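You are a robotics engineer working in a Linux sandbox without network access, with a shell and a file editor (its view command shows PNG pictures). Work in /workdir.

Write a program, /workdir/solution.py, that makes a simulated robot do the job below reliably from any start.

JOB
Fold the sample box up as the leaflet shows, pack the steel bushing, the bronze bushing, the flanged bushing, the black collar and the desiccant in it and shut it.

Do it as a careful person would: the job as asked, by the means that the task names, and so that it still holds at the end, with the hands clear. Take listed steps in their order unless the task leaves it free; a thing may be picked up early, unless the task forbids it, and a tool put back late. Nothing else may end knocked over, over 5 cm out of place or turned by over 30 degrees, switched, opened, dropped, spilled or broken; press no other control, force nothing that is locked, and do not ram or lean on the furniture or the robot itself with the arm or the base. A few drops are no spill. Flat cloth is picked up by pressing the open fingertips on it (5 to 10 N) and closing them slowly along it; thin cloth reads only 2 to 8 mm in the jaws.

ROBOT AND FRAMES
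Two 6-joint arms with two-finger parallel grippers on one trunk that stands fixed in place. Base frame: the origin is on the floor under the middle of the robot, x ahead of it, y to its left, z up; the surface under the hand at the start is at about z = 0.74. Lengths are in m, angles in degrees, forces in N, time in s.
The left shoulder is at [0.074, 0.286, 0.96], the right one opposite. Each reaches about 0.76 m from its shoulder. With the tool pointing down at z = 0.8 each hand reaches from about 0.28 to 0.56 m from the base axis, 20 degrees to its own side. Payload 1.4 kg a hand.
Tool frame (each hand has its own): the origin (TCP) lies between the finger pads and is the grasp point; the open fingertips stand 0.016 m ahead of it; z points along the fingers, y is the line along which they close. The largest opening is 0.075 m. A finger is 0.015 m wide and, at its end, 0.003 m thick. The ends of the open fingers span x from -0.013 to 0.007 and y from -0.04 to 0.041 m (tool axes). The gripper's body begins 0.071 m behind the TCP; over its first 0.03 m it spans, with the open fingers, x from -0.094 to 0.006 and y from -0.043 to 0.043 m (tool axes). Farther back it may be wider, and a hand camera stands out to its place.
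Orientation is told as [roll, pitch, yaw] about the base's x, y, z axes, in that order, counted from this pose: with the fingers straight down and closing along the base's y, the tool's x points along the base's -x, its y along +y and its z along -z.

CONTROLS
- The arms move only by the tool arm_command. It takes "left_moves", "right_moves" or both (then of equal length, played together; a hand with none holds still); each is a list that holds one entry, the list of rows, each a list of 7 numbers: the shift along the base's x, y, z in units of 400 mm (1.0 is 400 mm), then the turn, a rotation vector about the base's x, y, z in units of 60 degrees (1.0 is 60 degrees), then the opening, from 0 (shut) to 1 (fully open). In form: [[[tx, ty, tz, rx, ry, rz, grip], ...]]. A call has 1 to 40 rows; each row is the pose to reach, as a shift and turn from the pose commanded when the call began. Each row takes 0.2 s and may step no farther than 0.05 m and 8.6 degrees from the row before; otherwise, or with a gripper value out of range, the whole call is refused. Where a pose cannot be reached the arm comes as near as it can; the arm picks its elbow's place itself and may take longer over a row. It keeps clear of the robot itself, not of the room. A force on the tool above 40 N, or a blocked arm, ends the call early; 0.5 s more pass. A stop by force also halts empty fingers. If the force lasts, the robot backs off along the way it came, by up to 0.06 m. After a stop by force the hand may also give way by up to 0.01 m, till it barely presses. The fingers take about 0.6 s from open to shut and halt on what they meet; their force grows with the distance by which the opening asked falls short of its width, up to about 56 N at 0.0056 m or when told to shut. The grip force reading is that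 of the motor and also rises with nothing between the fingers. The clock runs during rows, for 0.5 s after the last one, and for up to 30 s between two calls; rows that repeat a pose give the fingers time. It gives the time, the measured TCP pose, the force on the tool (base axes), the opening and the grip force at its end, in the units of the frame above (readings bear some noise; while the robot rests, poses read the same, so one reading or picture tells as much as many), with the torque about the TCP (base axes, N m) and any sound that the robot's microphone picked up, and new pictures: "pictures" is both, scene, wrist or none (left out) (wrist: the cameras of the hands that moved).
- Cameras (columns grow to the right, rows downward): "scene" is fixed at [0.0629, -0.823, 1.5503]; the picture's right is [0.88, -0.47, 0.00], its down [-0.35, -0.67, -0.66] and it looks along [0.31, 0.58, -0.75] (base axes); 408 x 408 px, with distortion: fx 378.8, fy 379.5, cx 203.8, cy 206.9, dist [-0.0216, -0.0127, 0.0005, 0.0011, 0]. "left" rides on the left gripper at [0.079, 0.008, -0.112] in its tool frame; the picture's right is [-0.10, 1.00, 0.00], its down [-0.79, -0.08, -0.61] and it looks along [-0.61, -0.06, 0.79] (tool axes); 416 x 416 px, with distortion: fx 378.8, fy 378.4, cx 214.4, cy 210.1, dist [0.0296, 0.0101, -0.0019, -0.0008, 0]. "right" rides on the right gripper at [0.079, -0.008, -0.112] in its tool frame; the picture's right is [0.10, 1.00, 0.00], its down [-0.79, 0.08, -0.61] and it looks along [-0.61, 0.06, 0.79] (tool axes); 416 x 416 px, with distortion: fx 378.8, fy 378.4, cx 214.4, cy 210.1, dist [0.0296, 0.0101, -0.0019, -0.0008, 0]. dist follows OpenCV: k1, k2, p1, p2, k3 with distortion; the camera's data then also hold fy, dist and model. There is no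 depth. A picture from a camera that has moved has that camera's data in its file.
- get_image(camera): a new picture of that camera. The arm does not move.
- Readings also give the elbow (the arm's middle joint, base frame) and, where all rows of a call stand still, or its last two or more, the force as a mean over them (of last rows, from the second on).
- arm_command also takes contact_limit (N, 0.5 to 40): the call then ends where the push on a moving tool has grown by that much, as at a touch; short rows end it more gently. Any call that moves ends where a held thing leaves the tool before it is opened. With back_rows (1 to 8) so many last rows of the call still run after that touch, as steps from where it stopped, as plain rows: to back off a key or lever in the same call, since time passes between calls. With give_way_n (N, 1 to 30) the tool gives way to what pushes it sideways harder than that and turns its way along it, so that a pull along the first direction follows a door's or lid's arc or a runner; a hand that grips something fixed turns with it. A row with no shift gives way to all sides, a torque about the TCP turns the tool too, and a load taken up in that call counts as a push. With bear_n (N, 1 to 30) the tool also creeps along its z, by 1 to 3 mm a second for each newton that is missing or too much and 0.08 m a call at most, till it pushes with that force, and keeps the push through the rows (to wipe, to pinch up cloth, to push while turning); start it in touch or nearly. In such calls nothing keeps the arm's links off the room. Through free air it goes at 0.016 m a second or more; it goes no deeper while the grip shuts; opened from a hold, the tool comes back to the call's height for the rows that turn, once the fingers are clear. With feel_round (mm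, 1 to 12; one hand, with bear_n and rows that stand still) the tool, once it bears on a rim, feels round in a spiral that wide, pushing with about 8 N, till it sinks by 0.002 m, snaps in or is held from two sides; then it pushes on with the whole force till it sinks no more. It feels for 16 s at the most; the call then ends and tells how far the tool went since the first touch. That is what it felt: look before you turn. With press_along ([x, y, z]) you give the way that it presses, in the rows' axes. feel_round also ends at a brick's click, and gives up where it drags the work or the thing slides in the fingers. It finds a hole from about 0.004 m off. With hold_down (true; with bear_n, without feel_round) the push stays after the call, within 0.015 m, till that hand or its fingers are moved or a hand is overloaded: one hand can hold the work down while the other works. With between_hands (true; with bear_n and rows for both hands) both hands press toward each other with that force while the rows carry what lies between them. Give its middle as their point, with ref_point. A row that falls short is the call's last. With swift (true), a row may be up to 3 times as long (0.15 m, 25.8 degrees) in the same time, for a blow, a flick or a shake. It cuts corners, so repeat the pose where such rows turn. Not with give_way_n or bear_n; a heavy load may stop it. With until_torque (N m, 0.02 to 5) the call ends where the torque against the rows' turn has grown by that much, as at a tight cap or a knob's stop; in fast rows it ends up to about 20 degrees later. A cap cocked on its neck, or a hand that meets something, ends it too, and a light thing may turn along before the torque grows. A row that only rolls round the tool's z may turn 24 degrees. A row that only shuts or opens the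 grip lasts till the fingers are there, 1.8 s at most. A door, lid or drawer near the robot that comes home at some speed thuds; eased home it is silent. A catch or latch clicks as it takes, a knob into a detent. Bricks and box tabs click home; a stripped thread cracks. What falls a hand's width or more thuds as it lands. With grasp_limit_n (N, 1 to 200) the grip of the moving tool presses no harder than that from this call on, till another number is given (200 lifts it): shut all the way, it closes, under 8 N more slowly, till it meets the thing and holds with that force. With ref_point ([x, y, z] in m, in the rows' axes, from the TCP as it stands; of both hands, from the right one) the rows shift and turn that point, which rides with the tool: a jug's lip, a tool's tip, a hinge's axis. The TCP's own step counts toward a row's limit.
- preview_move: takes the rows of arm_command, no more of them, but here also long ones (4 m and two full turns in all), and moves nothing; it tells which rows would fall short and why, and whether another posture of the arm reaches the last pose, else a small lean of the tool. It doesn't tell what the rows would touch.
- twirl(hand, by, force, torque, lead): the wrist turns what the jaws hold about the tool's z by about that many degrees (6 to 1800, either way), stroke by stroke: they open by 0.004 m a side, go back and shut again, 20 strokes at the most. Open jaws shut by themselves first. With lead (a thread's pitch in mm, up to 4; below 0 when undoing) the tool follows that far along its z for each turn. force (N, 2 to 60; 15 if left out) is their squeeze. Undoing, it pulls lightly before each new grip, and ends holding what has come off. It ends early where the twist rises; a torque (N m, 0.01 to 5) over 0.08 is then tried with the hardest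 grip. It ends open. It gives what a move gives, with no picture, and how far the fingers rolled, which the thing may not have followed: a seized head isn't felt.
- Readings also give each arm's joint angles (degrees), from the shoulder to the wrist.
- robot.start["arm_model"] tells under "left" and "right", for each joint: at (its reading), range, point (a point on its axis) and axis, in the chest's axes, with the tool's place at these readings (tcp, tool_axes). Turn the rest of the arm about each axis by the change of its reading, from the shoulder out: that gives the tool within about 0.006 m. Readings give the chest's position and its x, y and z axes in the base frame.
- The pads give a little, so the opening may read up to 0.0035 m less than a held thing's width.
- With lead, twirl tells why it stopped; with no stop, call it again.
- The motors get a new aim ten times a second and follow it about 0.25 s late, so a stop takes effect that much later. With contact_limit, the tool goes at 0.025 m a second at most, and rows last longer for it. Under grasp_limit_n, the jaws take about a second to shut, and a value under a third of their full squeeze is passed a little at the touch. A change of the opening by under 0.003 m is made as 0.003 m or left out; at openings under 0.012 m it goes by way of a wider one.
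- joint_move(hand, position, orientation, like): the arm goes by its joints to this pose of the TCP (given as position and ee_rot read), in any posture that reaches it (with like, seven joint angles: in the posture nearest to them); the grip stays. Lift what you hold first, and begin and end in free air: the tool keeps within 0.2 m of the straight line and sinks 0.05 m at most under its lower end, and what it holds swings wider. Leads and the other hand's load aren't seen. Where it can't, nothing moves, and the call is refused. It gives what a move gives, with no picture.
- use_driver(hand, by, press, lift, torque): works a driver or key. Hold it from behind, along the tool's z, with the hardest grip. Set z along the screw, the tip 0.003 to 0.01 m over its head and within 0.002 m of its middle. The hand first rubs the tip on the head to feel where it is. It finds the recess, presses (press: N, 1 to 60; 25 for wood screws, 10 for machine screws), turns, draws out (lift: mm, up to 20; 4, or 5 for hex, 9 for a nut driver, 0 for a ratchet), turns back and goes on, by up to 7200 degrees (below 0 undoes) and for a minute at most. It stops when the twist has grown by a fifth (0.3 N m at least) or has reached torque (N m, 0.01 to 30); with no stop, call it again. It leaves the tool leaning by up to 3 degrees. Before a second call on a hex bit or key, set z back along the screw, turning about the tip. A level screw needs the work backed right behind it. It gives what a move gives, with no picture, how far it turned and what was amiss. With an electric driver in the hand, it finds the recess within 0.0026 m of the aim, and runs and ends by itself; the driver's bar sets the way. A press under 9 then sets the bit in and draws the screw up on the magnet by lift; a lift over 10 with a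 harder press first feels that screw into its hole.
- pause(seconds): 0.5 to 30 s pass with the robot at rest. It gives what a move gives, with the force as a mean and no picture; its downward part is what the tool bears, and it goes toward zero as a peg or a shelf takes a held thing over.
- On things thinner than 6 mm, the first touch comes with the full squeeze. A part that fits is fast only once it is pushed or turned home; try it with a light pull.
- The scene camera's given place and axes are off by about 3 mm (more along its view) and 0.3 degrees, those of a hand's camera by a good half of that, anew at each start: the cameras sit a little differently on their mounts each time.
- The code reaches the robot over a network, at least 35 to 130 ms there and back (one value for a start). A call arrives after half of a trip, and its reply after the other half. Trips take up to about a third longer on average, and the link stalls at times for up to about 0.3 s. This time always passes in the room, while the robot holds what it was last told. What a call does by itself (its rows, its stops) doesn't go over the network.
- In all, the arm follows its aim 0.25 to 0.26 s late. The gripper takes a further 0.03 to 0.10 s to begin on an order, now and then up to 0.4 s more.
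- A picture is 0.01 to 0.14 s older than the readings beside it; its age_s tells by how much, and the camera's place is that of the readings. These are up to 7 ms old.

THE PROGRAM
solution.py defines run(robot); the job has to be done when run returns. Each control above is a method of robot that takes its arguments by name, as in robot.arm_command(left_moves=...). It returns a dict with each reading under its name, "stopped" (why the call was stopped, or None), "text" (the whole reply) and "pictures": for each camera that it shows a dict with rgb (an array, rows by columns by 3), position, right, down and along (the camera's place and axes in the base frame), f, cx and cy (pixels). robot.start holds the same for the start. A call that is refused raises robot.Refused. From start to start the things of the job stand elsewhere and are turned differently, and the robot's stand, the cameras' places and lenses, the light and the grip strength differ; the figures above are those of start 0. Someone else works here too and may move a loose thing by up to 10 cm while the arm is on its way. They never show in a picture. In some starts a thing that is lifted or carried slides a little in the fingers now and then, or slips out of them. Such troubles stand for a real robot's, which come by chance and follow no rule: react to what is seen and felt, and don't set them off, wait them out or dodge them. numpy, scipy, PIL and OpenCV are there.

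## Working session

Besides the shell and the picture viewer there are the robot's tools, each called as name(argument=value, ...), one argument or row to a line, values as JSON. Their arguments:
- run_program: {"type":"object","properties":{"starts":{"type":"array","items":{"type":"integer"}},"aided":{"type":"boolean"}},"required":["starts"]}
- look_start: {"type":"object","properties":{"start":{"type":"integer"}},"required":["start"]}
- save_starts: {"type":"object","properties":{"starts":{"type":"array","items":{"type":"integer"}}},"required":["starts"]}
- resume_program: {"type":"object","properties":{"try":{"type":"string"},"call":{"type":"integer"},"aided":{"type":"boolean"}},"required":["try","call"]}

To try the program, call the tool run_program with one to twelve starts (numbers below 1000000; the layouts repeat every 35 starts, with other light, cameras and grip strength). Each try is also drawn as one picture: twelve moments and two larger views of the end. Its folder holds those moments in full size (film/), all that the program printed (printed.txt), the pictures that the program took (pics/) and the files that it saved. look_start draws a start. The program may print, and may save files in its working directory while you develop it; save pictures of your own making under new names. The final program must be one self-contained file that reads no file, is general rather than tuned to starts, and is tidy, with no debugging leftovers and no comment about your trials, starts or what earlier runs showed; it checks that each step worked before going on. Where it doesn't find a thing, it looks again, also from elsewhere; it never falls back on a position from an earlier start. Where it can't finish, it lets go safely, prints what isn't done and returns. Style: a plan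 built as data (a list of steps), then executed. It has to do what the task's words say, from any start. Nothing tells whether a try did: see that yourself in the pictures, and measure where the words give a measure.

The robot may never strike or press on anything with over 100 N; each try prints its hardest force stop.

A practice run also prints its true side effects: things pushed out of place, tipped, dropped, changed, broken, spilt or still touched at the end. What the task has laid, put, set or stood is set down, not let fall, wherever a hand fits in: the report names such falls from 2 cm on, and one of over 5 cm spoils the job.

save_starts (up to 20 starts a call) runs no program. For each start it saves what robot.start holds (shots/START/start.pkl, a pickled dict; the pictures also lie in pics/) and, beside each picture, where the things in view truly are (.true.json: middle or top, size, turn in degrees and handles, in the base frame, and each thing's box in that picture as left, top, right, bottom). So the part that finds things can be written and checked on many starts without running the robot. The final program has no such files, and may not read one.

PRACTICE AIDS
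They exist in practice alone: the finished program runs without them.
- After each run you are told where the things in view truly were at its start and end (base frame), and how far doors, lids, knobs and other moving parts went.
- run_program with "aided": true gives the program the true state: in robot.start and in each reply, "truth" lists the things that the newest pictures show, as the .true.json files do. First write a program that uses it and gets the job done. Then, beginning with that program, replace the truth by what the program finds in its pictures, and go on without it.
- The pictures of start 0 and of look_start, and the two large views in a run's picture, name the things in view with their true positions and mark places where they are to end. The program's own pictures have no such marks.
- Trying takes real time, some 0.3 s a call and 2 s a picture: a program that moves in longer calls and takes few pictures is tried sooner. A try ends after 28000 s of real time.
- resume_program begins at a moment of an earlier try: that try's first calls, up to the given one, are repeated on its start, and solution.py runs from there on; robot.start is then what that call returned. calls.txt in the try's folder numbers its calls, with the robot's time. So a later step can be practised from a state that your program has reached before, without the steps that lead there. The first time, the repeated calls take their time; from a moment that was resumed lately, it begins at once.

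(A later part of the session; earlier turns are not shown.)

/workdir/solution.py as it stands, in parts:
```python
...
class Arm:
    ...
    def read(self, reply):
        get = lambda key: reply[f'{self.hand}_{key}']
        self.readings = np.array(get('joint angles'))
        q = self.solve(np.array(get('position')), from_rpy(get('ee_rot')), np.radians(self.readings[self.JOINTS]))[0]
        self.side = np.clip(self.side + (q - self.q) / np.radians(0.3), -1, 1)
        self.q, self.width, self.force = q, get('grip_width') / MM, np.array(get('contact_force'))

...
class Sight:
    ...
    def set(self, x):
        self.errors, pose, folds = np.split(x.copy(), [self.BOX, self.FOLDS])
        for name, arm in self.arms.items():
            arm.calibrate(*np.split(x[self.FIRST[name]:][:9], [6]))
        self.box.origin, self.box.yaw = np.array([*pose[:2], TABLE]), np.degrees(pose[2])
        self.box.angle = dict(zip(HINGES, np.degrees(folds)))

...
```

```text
truly, at the start (base frame, m): sample box middle [0.531, -0.161, 0.741], turned 155.0 degrees; steel bushing middle [0.471, 0.097, 0.75], turned -82.0 degrees; sample box inside top [0.53, -0.163, 0.743], turned 155.0 degrees; bronze bushing middle [0.39, 0.153, 0.75], turned 129.0 degrees; flanged bushing middle [0.341, 0.305, 0.75], turned -50.0 degrees; black collar middle [0.58, 0.148, 0.748], turned -77.0 degrees; desiccant middle [0.545, 0.313, 0.75], turned -36.0 degrees; sample box right side middle [0.421, -0.111, 0.741], turned to 0.0 degrees (shut 90.0, open 0.0); sample box right back ear middle [0.378, -0.206, 0.741], turned to 0.0 degrees (shut 90.0, open 0.0); sample box right front ear middle [0.467, -0.013, 0.741], turned to -0.0 degrees (shut 90.0, open 0.0); sample box right lid wing middle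 [0.343, -0.304, 0.741], turned to 0.0 degrees (shut 90.0, open 0.0); sample box back wall middle [0.487, -0.257, 0.741], turned to -0.0 degrees (shut 90.0, open 0.0); sample box front wall middle [0.575, -0.065, 0.741], turned to -0.0 degrees (shut 90.0, open 0.0); sample box wall top middle [0.586, -0.041, 0.741], turned to -0.0 degrees (shut 90.0, open 0.0); sample box inner wall middle [0.597, -0.017, 0.741], turned to 0.0 degrees (shut 90.0, open 0.0); sample box lid middle [0.445, -0.347, 0.741], turned to 0.0 degrees (shut 90.0, open 0.0)
truly, at the end (base frame, m): sample box middle [0.386, -0.226, 0.741], turned 177.0 degrees; steel bushing middle [0.386, -0.2, 0.753], turned -148.0 degrees; bronze bushing middle [0.443, -0.2, 0.753], turned 60.0 degrees; desiccant middle [0.337, -0.194, 0.753], turned -180.0 degrees; sample box right back ear middle [0.311, -0.3, 0.765], turned to 89.6 degrees (shut 90.0, open 0.0); sample box back wall middle [0.381, -0.307, 0.765], turned to 89.6 degrees (shut 90.0, open 0.0); sample box lid middle [0.385, -0.231, 0.785], turned to 92.9 degrees (shut 90.0, open 0.0); sample box right lid wing middle [0.293, -0.224, 0.767], turned to 87.8 degrees (shut 90.0, open 0.0); sample box right side middle [0.289, -0.221, 0.765], turned to 89.8 degrees (shut 90.0, open 0.0); sample box left side middle [0.482, -0.231, 0.765], turned to 89.8 degrees (shut 90.0, open 0.0); sample box wall top middle [0.39, -0.147, 0.788], turned to 94.7 degrees (shut 90.0, open 0.0); sample box inner wall middle [0.389, -0.151, 0.765], turned to 84.5 degrees (shut 90.0, open 0.0); sample box front wall middle [0.39, -0.144, 0.765], turned to 89.4 degrees (shut 90.0, open 0.0)
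truly, parts that move: sample box right side turns from 90 (shut) to 0 (open) degrees: 0 at the start, 0 to 141.9 on the way, 89.8 at the end; sample box right back ear turns from 90 (shut) to 0 (open) degrees: 0 at the start, -16.5 to 139.2 on the way, 89.6 at the end; sample box right front ear turns from 90 (shut) to 0 (open) degrees: -0 at the start, -16.5 to 139.5 on the way, 89.6 at the end; sample box right lid wing turns from 90 (shut) to 0 (open) degrees: 0 at the start, 0 to 143.2 on the way, 87.8 at the end; sample box back wall turns from 90 (shut) to 0 (open) degrees: -0 at the start, -1 to 90.5 on the way, 89.6 at the end; sample box front wall turns from 90 (shut) to 0 (open) degrees: -0 at the start, -1.1 to 90.7 on the way, 89.4 at the end; sample box wall top turns from 90 (shut) to 0 (open) degrees: -0 at the start, -0 to 96.4 on the way, 94.7 at the end; sample box inner wall turns from 90 (shut) to 0 (open) degrees: 0 at the start, -1 to 109.8 on the way, 84.5 at the end

start 191: the program ran to its end; ended at 2739 s after 1011 calls; force stops 1, the hardest at 40 N; side effects: none; picture: runs/135_start191/film.png
truly, at the start (base frame, m): sample box middle [0.337, -0.189, 0.741], turned 179.0 degrees; steel bushing middle [0.428, 0.284, 0.75], turned -171.0 degrees; sample box inside top [0.337, -0.19, 0.743], turned 179.0 degrees; bronze bushing middle [0.444, 0.173, 0.75], turned 56.0 degrees; flanged bushing middle [0.572, 0.204, 0.75], turned -171.0 degrees; black collar middle [0.274, 0.128, 0.748], turned -134.0 degrees; desiccant middle [0.453, 0.041, 0.75], turned 62.0 degrees; sample box right front ear middle [0.219, -0.079, 0.741], turned to -0.0 degrees (shut 90.0, open 0.0); sample box front wall middle [0.339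, -0.083, 0.741], turned to -0.0 degrees (shut 90.0, open 0.0); sample box wall top middle [0.34, -0.057, 0.741], turned to -0.0 degrees (shut 90.0, open 0.0); sample box inner wall middle [0.34, -0.03, 0.741], turned to 0.0 degrees (shut 90.0, open 0.0); sample box right side middle [0.217, -0.186, 0.741], turned to 0.0 degrees (shut 90.0, open 0.0); sample box left front ear middle [0.459, -0.084, 0.741], turned to -0.0 degrees (shut 90.0, open 0.0); sample box right back ear middle [0.214, -0.291, 0.741], turned to 0.0 degrees (shut 90.0, open 0.0); sample box left side middle [0.457, -0.191, 0.741], turned to 0.0 degrees (shut 90.0, open 0.0); sample box back wall middle [0.334, -0.294, 0.741], turned to -0.0 degrees (shut 90.0, open 0.0)
truly, at the end (base frame, m): sample box middle [0.397, -0.228, 0.741], turned 179.0 degrees; steel bushing middle [0.399, -0.203, 0.753], turned 101.0 degrees; bronze bushing middle [0.451, -0.205, 0.753], turned -16.0 degrees; flanged bushing middle [0.422, -0.257, 0.753], turned 93.0 degrees; sample box right back ear middle [0.326, -0.305, 0.765], turned to 89.5 degrees (shut 90.0, open 0.0); sample box back wall middle [0.396, -0.31, 0.765], turned to 89.5 degrees (shut 90.0, open 0.0); sample box right lid wing middle [0.305, -0.23, 0.767], turned to 87.8 degrees (shut 90.0, open 0.0); sample box lid middle [0.397, -0.234, 0.785], turned to 92.9 degrees (shut 90.0, open 0.0); sample box right side middle [0.301, -0.226, 0.765], turned to 89.8 degrees (shut 90.0, open 0.0); sample box left back ear middle [0.466, -0.308, 0.765], turned to 89.5 degrees (shut 90.0, open 0.0); sample box left lid wing middle [0.49, -0.233, 0.767], turned to 87.8 degrees (shut 90.0, open 0.0); sample box left side middle [0.494, -0.23, 0.765],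 turned to 89.8 degrees (shut 90.0, open 0.0); sample box wall top middle [0.399, -0.15, 0.788], turned to 94.8 degrees (shut 90.0, open 0.0); sample box inner wall middle [0.399, -0.154, 0.765], turned to 84.3 degrees (shut 90.0, open 0.0); sample box front wall middle [0.399, -0.147, 0.765], turned to 89.4 degrees (shut 90.0, open 0.0); leaflet middle [0.683, -0.305, 0.873], turned -94.0 degrees
truly, parts that move: sample box right front ear turns from 90 (shut) to 0 (open) degrees: -0 at the start, -23.3 to 138.7 on the way, 89.6 at the end; sample box front wall turns from 90 (shut) to 0 (open) degrees: -0 at the start, -0.3 to 90.7 on the way, 89.4 at the end; sample box wall top turns from 90 (shut) to 0 (open) degrees: -0 at the start, -0.1 to 112.1 on the way, 94.8 at the end; sample box inner wall turns from 90 (shut) to 0 (open) degrees: 0 at the start, -1 to 108.6 on the way, 84.3 at the end; sample box right side turns from 90 (shut) to 0 (open) degrees: 0 at the start, 0 to 144.4 on the way, 89.8 at the end; sample box left front ear turns from 90 (shut) to 0 (open) degrees: -0 at the start, -24.9 to 138.5 on the way, 89.6 at the end; sample box right back ear turns from 90 (shut) to 0 (open) degrees: 0 at the start, -23.2 to 138.6 on the way, 89.5 at the end; sample box left side turns from 90 (shut) to 0 (open) degrees: 0 at the start, 0 to 146.6 on the way, 89.8 at the end

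start 202: the program ran to its end; ended at 2777 s after 1005 calls; force stops 0; side effects: none; picture: runs/135_start202/film.png
truly, at the start (base frame, m): sample box middle [0.508, -0.23, 0.741], turned 166.0 degrees; steel bushing middle [0.501, -0.007, 0.75], turned -169.0 degrees; sample box inside top [0.508, -0.232, 0.743], turned 166.0 degrees; bronze bushing middle [0.479, 0.189, 0.75], turned 101.0 degrees; flanged bushing middle [0.671, 0.197, 0.75], turned 169.0 degrees; black collar middle [0.428, 0.063, 0.748], turned 113.0 degrees; desiccant middle [0.577, 0.138, 0.75], turned 71.0 degrees; sample box right front ear middle [0.418, -0.097, 0.741], turned to -0.0 degrees (shut 90.0, open 0.0); sample box right side middle [0.392, -0.201, 0.741], turned to 0.0 degrees (shut 90.0, open 0.0); sample box right back ear middle [0.367, -0.303, 0.741], turned to 0.0 degrees (shut 90.0, open 0.0); sample box front wall middle [0.534, -0.128, 0.741], turned to -0.0 degrees (shut 90.0, open 0.0); sample box wall top middle [0.54, -0.102, 0.741], turned to -0.0 degrees (shut 90.0, open 0.0); sample box inner wall middle [0.547, -0.076, 0.741], turned to 0.0 degrees (shut 90.0, open 0.0); sample box right lid wing middle [0.351, -0.406, 0.741], turned to 0.0 degrees (shut 90.0, open 0.0); sample box back wall middle [0.483, -0.332, 0.741], turned to -0.0 degrees (shut 90.0, open 0.0)
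truly, at the end (base frame, m): sample box middle [0.4, -0.231, 0.741], turned 177.0 degrees; steel bushing middle [0.397, -0.207, 0.753], turned 170.0 degrees; bronze bushing middle [0.45, -0.211, 0.753], turned 24.0 degrees; flanged bushing middle [0.423, -0.265, 0.753], turned 72.0 degrees; desiccant middle [0.351, -0.2, 0.753], turned -13.0 degrees; sample box right back ear middle [0.326, -0.306, 0.765], turned to 89.6 degrees (shut 90.0, open 0.0); sample box back wall middle [0.396, -0.313, 0.765], turned to 88.7 degrees (shut 90.0, open 0.0); sample box right lid wing middle [0.307, -0.23, 0.767], turned to 87.7 degrees (shut 90.0, open 0.0); sample box lid middle [0.4, -0.237, 0.785], turned to 93.8 degrees (shut 90.0, open 0.0); sample box right side middle [0.304, -0.226, 0.765], turned to 89.5 degrees (shut 90.0, open 0.0); sample box left back ear middle [0.466, -0.312, 0.765], turned to 89.5 degrees (shut 90.0, open 0.0); sample box left lid wing middle [0.493, -0.239, 0.767], turned to 87.7 degrees (shut 90.0, open 0.0); sample box left side middle [0.497, -0.235, 0.765], turned to 89.5 degrees (shut 90.0, open 0.0); sample box wall top middle [0.404, -0.152, 0.789], turned to 89.9 degrees (shut 90.0, open 0.0); sample box inner wall middle [0.404, -0.156, 0.765], turned to 89.2 degrees (shut 90.0, open 0.0); sample box front wall middle [0.404, -0.149, 0.765], turned to 89.4 degrees (shut 90.0, open 0.0)
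truly, parts that move: sample box right front ear turns from 90 (shut) to 0 (open) degrees: -0 at the start, -18.6 to 138.6 on the way, 89.6 at the end; sample box right side turns from 90 (shut) to 0 (open) degrees: 0 at the start, 0 to 142.6 on the way, 89.5 at the end; sample box right back ear turns from 90 (shut) to 0 (open) degrees: 0 at the start, -18.5 to 138.5 on the way, 89.6 at the end; sample box front wall turns from 90 (shut) to 0 (open) degrees: -0 at the start, -0.8 to 90.6 on the way, 89.4 at the end; sample box wall top turns from 90 (shut) to 0 (open) degrees: -0 at the start, -0 to 91.5 on the way, 89.9 at the end; sample box inner wall turns from 90 (shut) to 0 (open) degrees: 0 at the start, -0.9 to 122.9 on the way, 89.2 at the end; sample box right lid wing turns from 90 (shut) to 0 (open) degrees: 0 at the start, 0 to 148.5 on the way, 87.7 at the end; sample box back wall turns from 90 (shut) to 0 (open) degrees: -0 at the start, -0.8 to 90.5 on the way, 88.7 at the end
```

```bash
cd /workdir && cmp solution.py old/final_135.py && for d in runs/135_*; do echo "$d: $(wc -c < $d/printed.txt) $(head -c 200 $d/printed.txt)"; done; python mont.py m1.png runs/135_start17[0-5] && python mont.py m2.png runs/135_start17[6-8] runs/135_start186 runs/135_start191 runs/135_start202; cat mont.py
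```

```text
runs/135_start170: 0 
runs/135_start171: 0 
runs/135_start172: 0 
runs/135_start173: 0 
runs/135_start174: 0 
runs/135_start175: 0 
runs/135_start176: 0 
runs/135_start177: 0 
runs/135_start178: 0 
runs/135_start186: 0 
runs/135_start191: 0 
runs/135_start202: 0 
import sys,glob,os
from PIL import Image, ImageDraw
n=lambda f:int(os.path.basename(f).split('_')[0])
tiles=[]
for d in sys.argv[2:]:
    calls=[l.split() for l in open(d+'/calls.txt')]
    fs=sorted(glob.glob(d+'/pics/*.png'),key=n)
    off=n(fs[-1])-max(int(c[0]) for c in calls if c[3]=='get_image')
    last_pause=max(int(c[0]) for c in calls if c[3]=='pause')+off
    before=[f for f in fs if n(f)<last_pause]
    tiles+=[(d,f) for f in (before[-4],before[-2])]
W=312
im=Image.new('RGB',(W*4,W*((len(tiles)+3)//4)))
for k,(d,f) in enumerate(tiles):
    t=Image.open(f).convert('RGB').resize((W,W)); ImageDraw.Draw(t).text((3,3),d[-3:]+' '+os.path.basename(f),fill=(255,255,0)); im.paste(t,(k%4*W,k//4*W))
im.save(sys.argv[1])
```

View /workdir/m1.png

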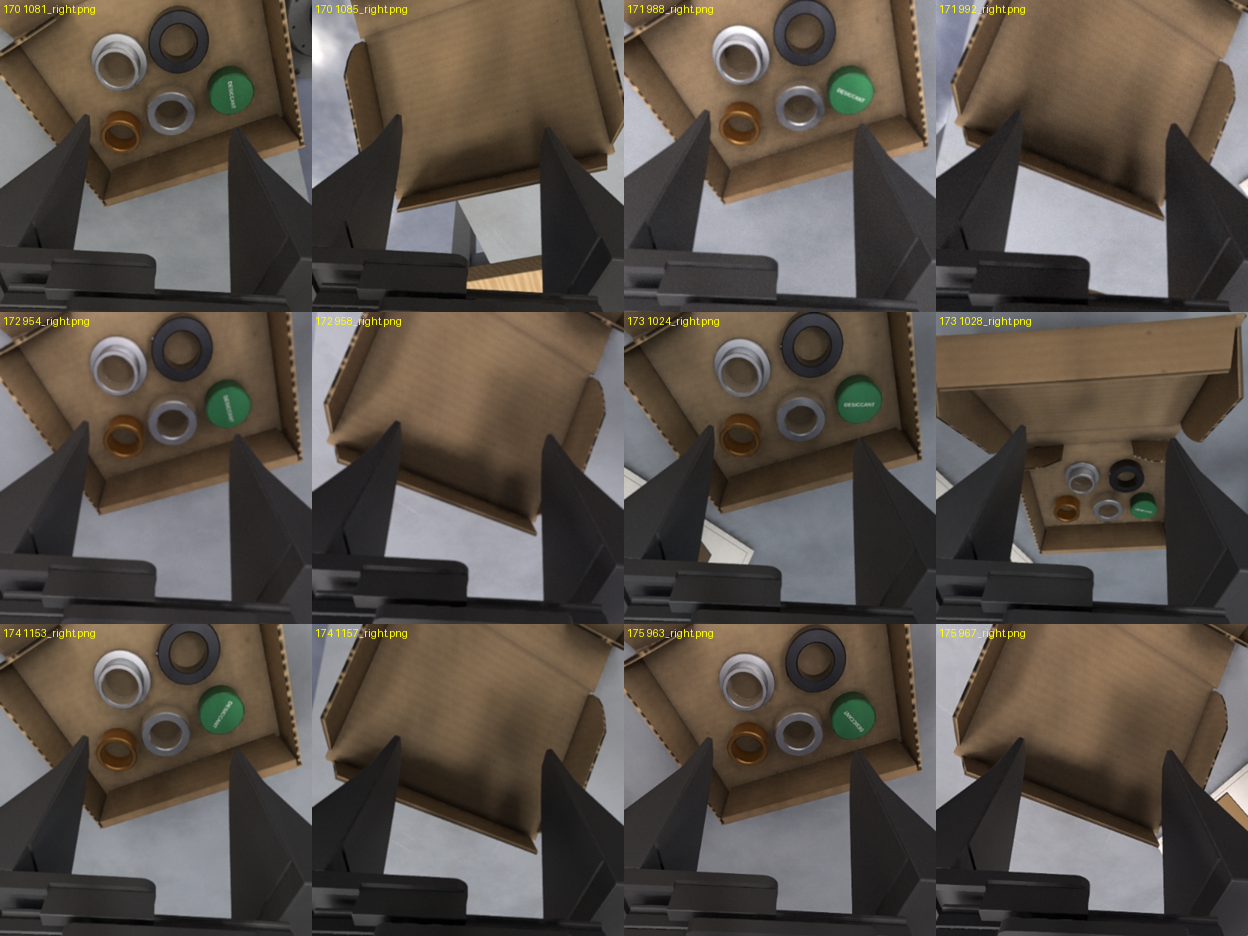

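View /workdir/m2.png

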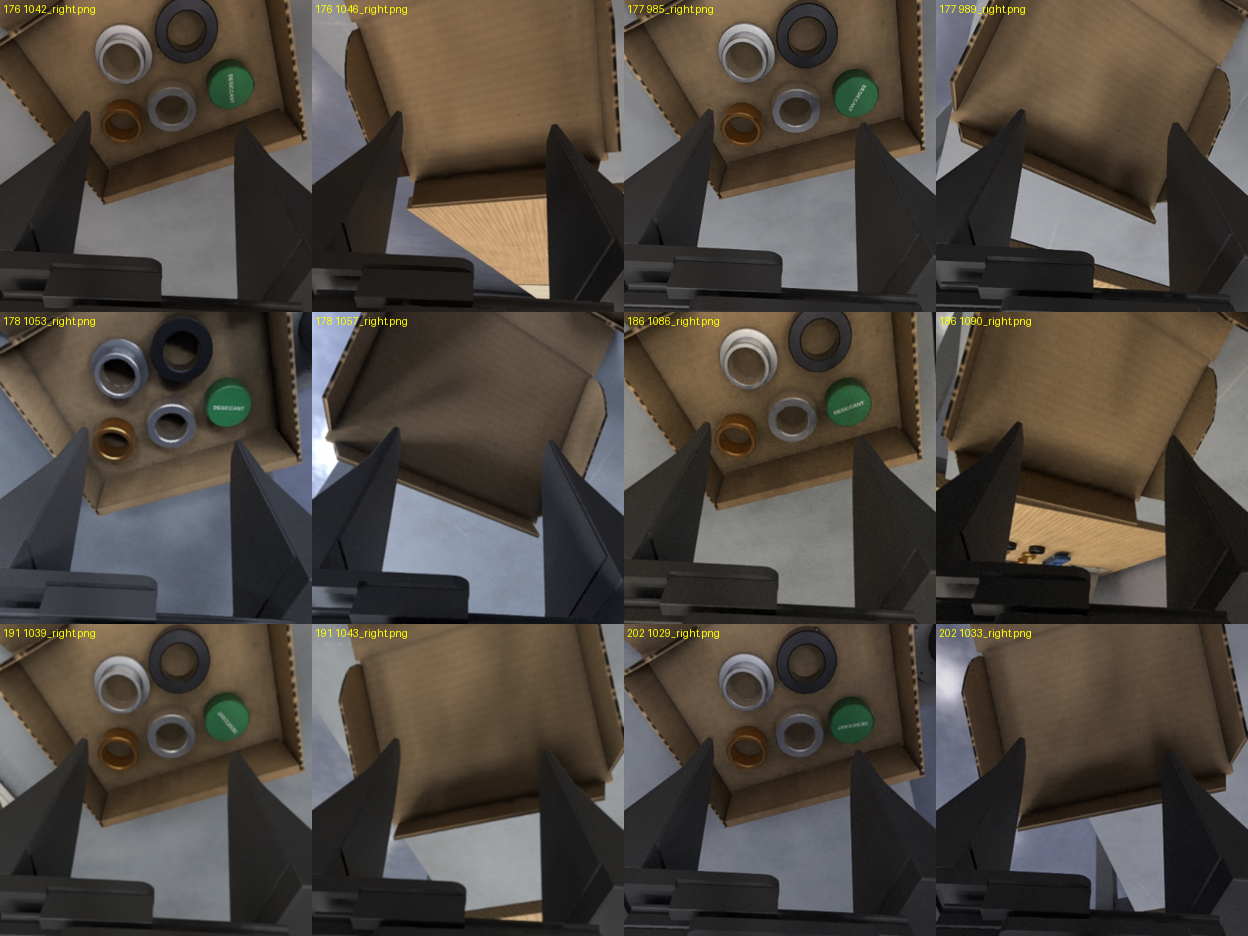

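View /workdir/runs/135_start176/film.png

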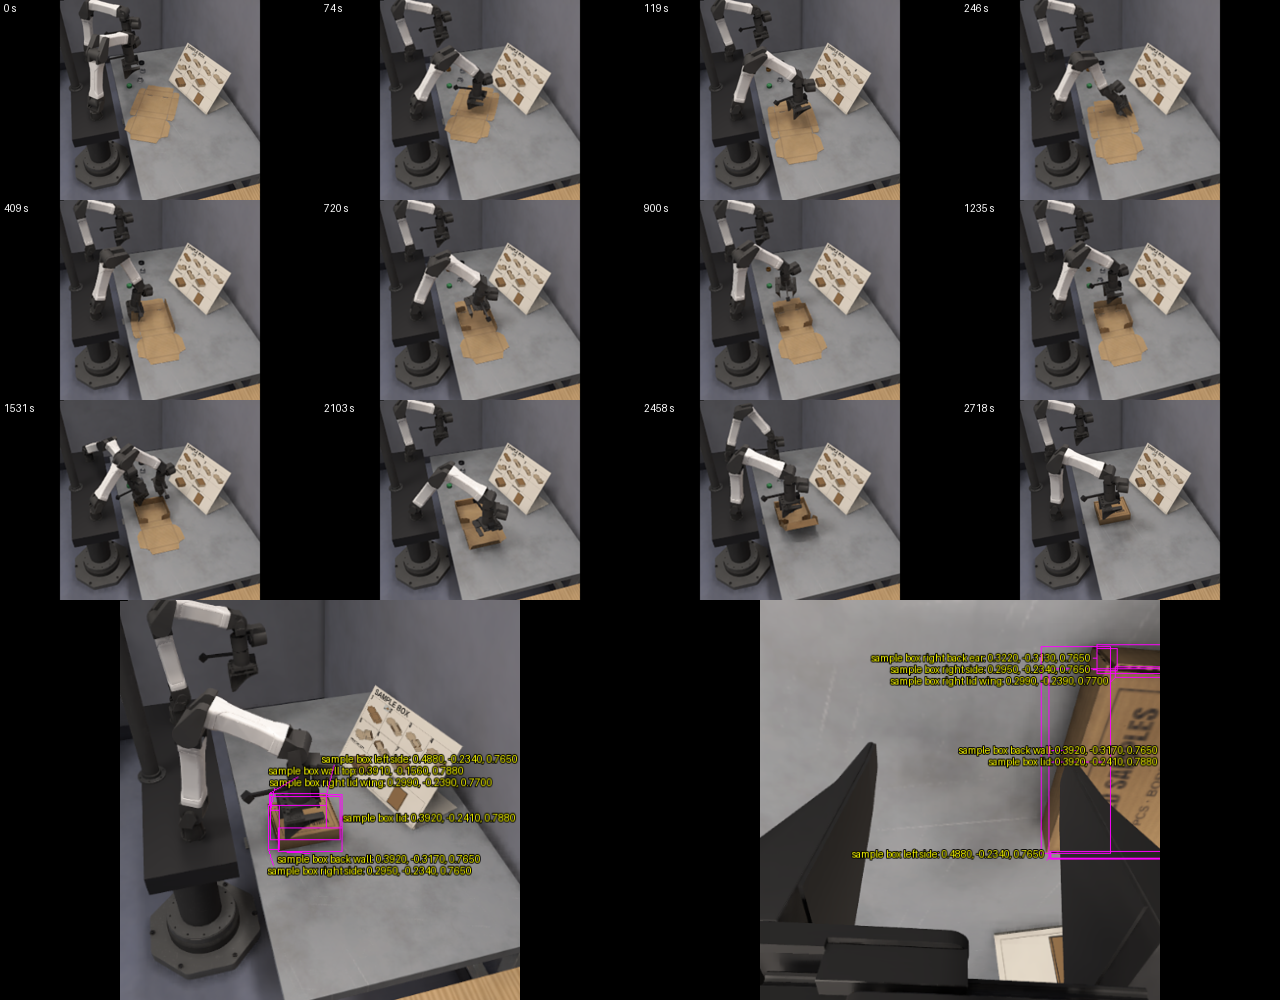

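```bash
cd /workdir && python - <<'EOF'
import glob,os
from PIL import Image, ImageDraw
n=lambda f:int(os.path.basename(f).split('_')[0])
tiles=[]
for s in (176,178,177):
    d=f'runs/135_start{s}'
    fs=sorted(glob.glob(d+'/pics/*.png'),key=n)
    tiles+=[(s,f) for f in fs[-4:]]
W=340
im=Image.new('RGB',(W*4,W*3))
for k,(s,f) in enumerate(tiles):
    t=Image.open(f).convert('RGB').resize((W,W)); ImageDraw.Draw(t).text((3,3),f'{s} '+os.path.basename(f),fill=(255,255,0)); im.paste(t,(k%4*W,k//4*W))
im.save('m3.png')
EOF
for s in 170 172 175 191; do echo $s; grep -n -i "stop\|force" runs/135_start$s/calls.txt | head -4 | cut -c1-220; done
python - <<'EOF'
import ast,re
src=open('/workdir/solution.py').read()
t=ast.parse(src)
names=[n.name for n in ast.walk(t) if isinstance(n,(ast.FunctionDef,ast.ClassDef))]
names+=[x.id for n in t.body if isinstance(n,ast.Assign) for tg in n.targets for x in ast.walk(tg) if isinstance(x,ast.Name)]
print('unused:',[n for n in set(names) if len(re.findall(r'\b'+n+r'\b',src))<2])
EOF
```

```text
170
172
175
191
unused: ['run', '__call__']
```

View /workdir/m3.png

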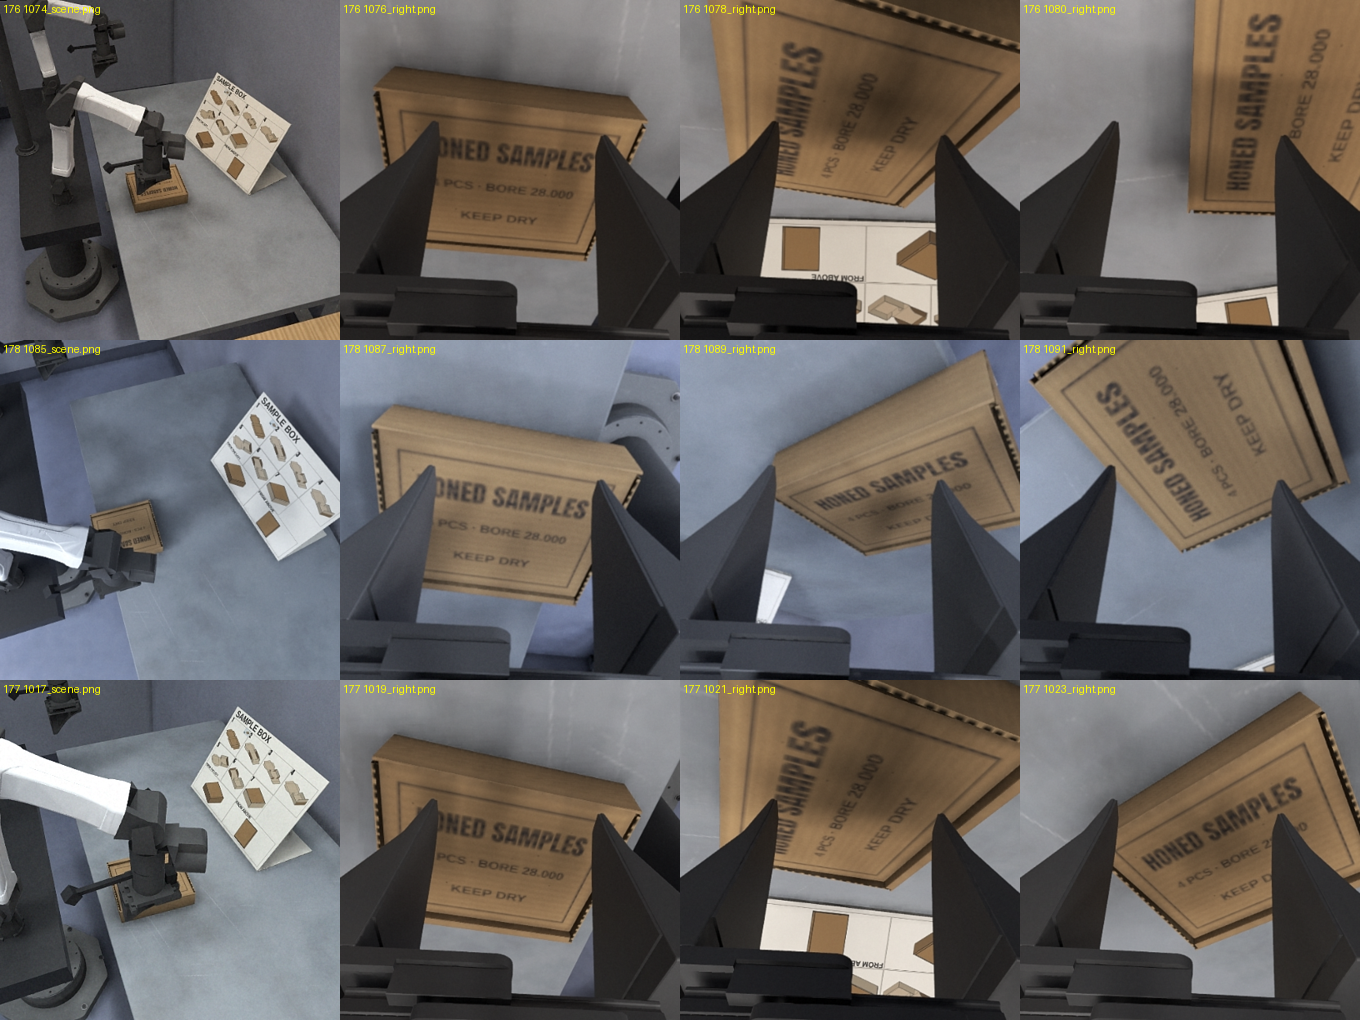

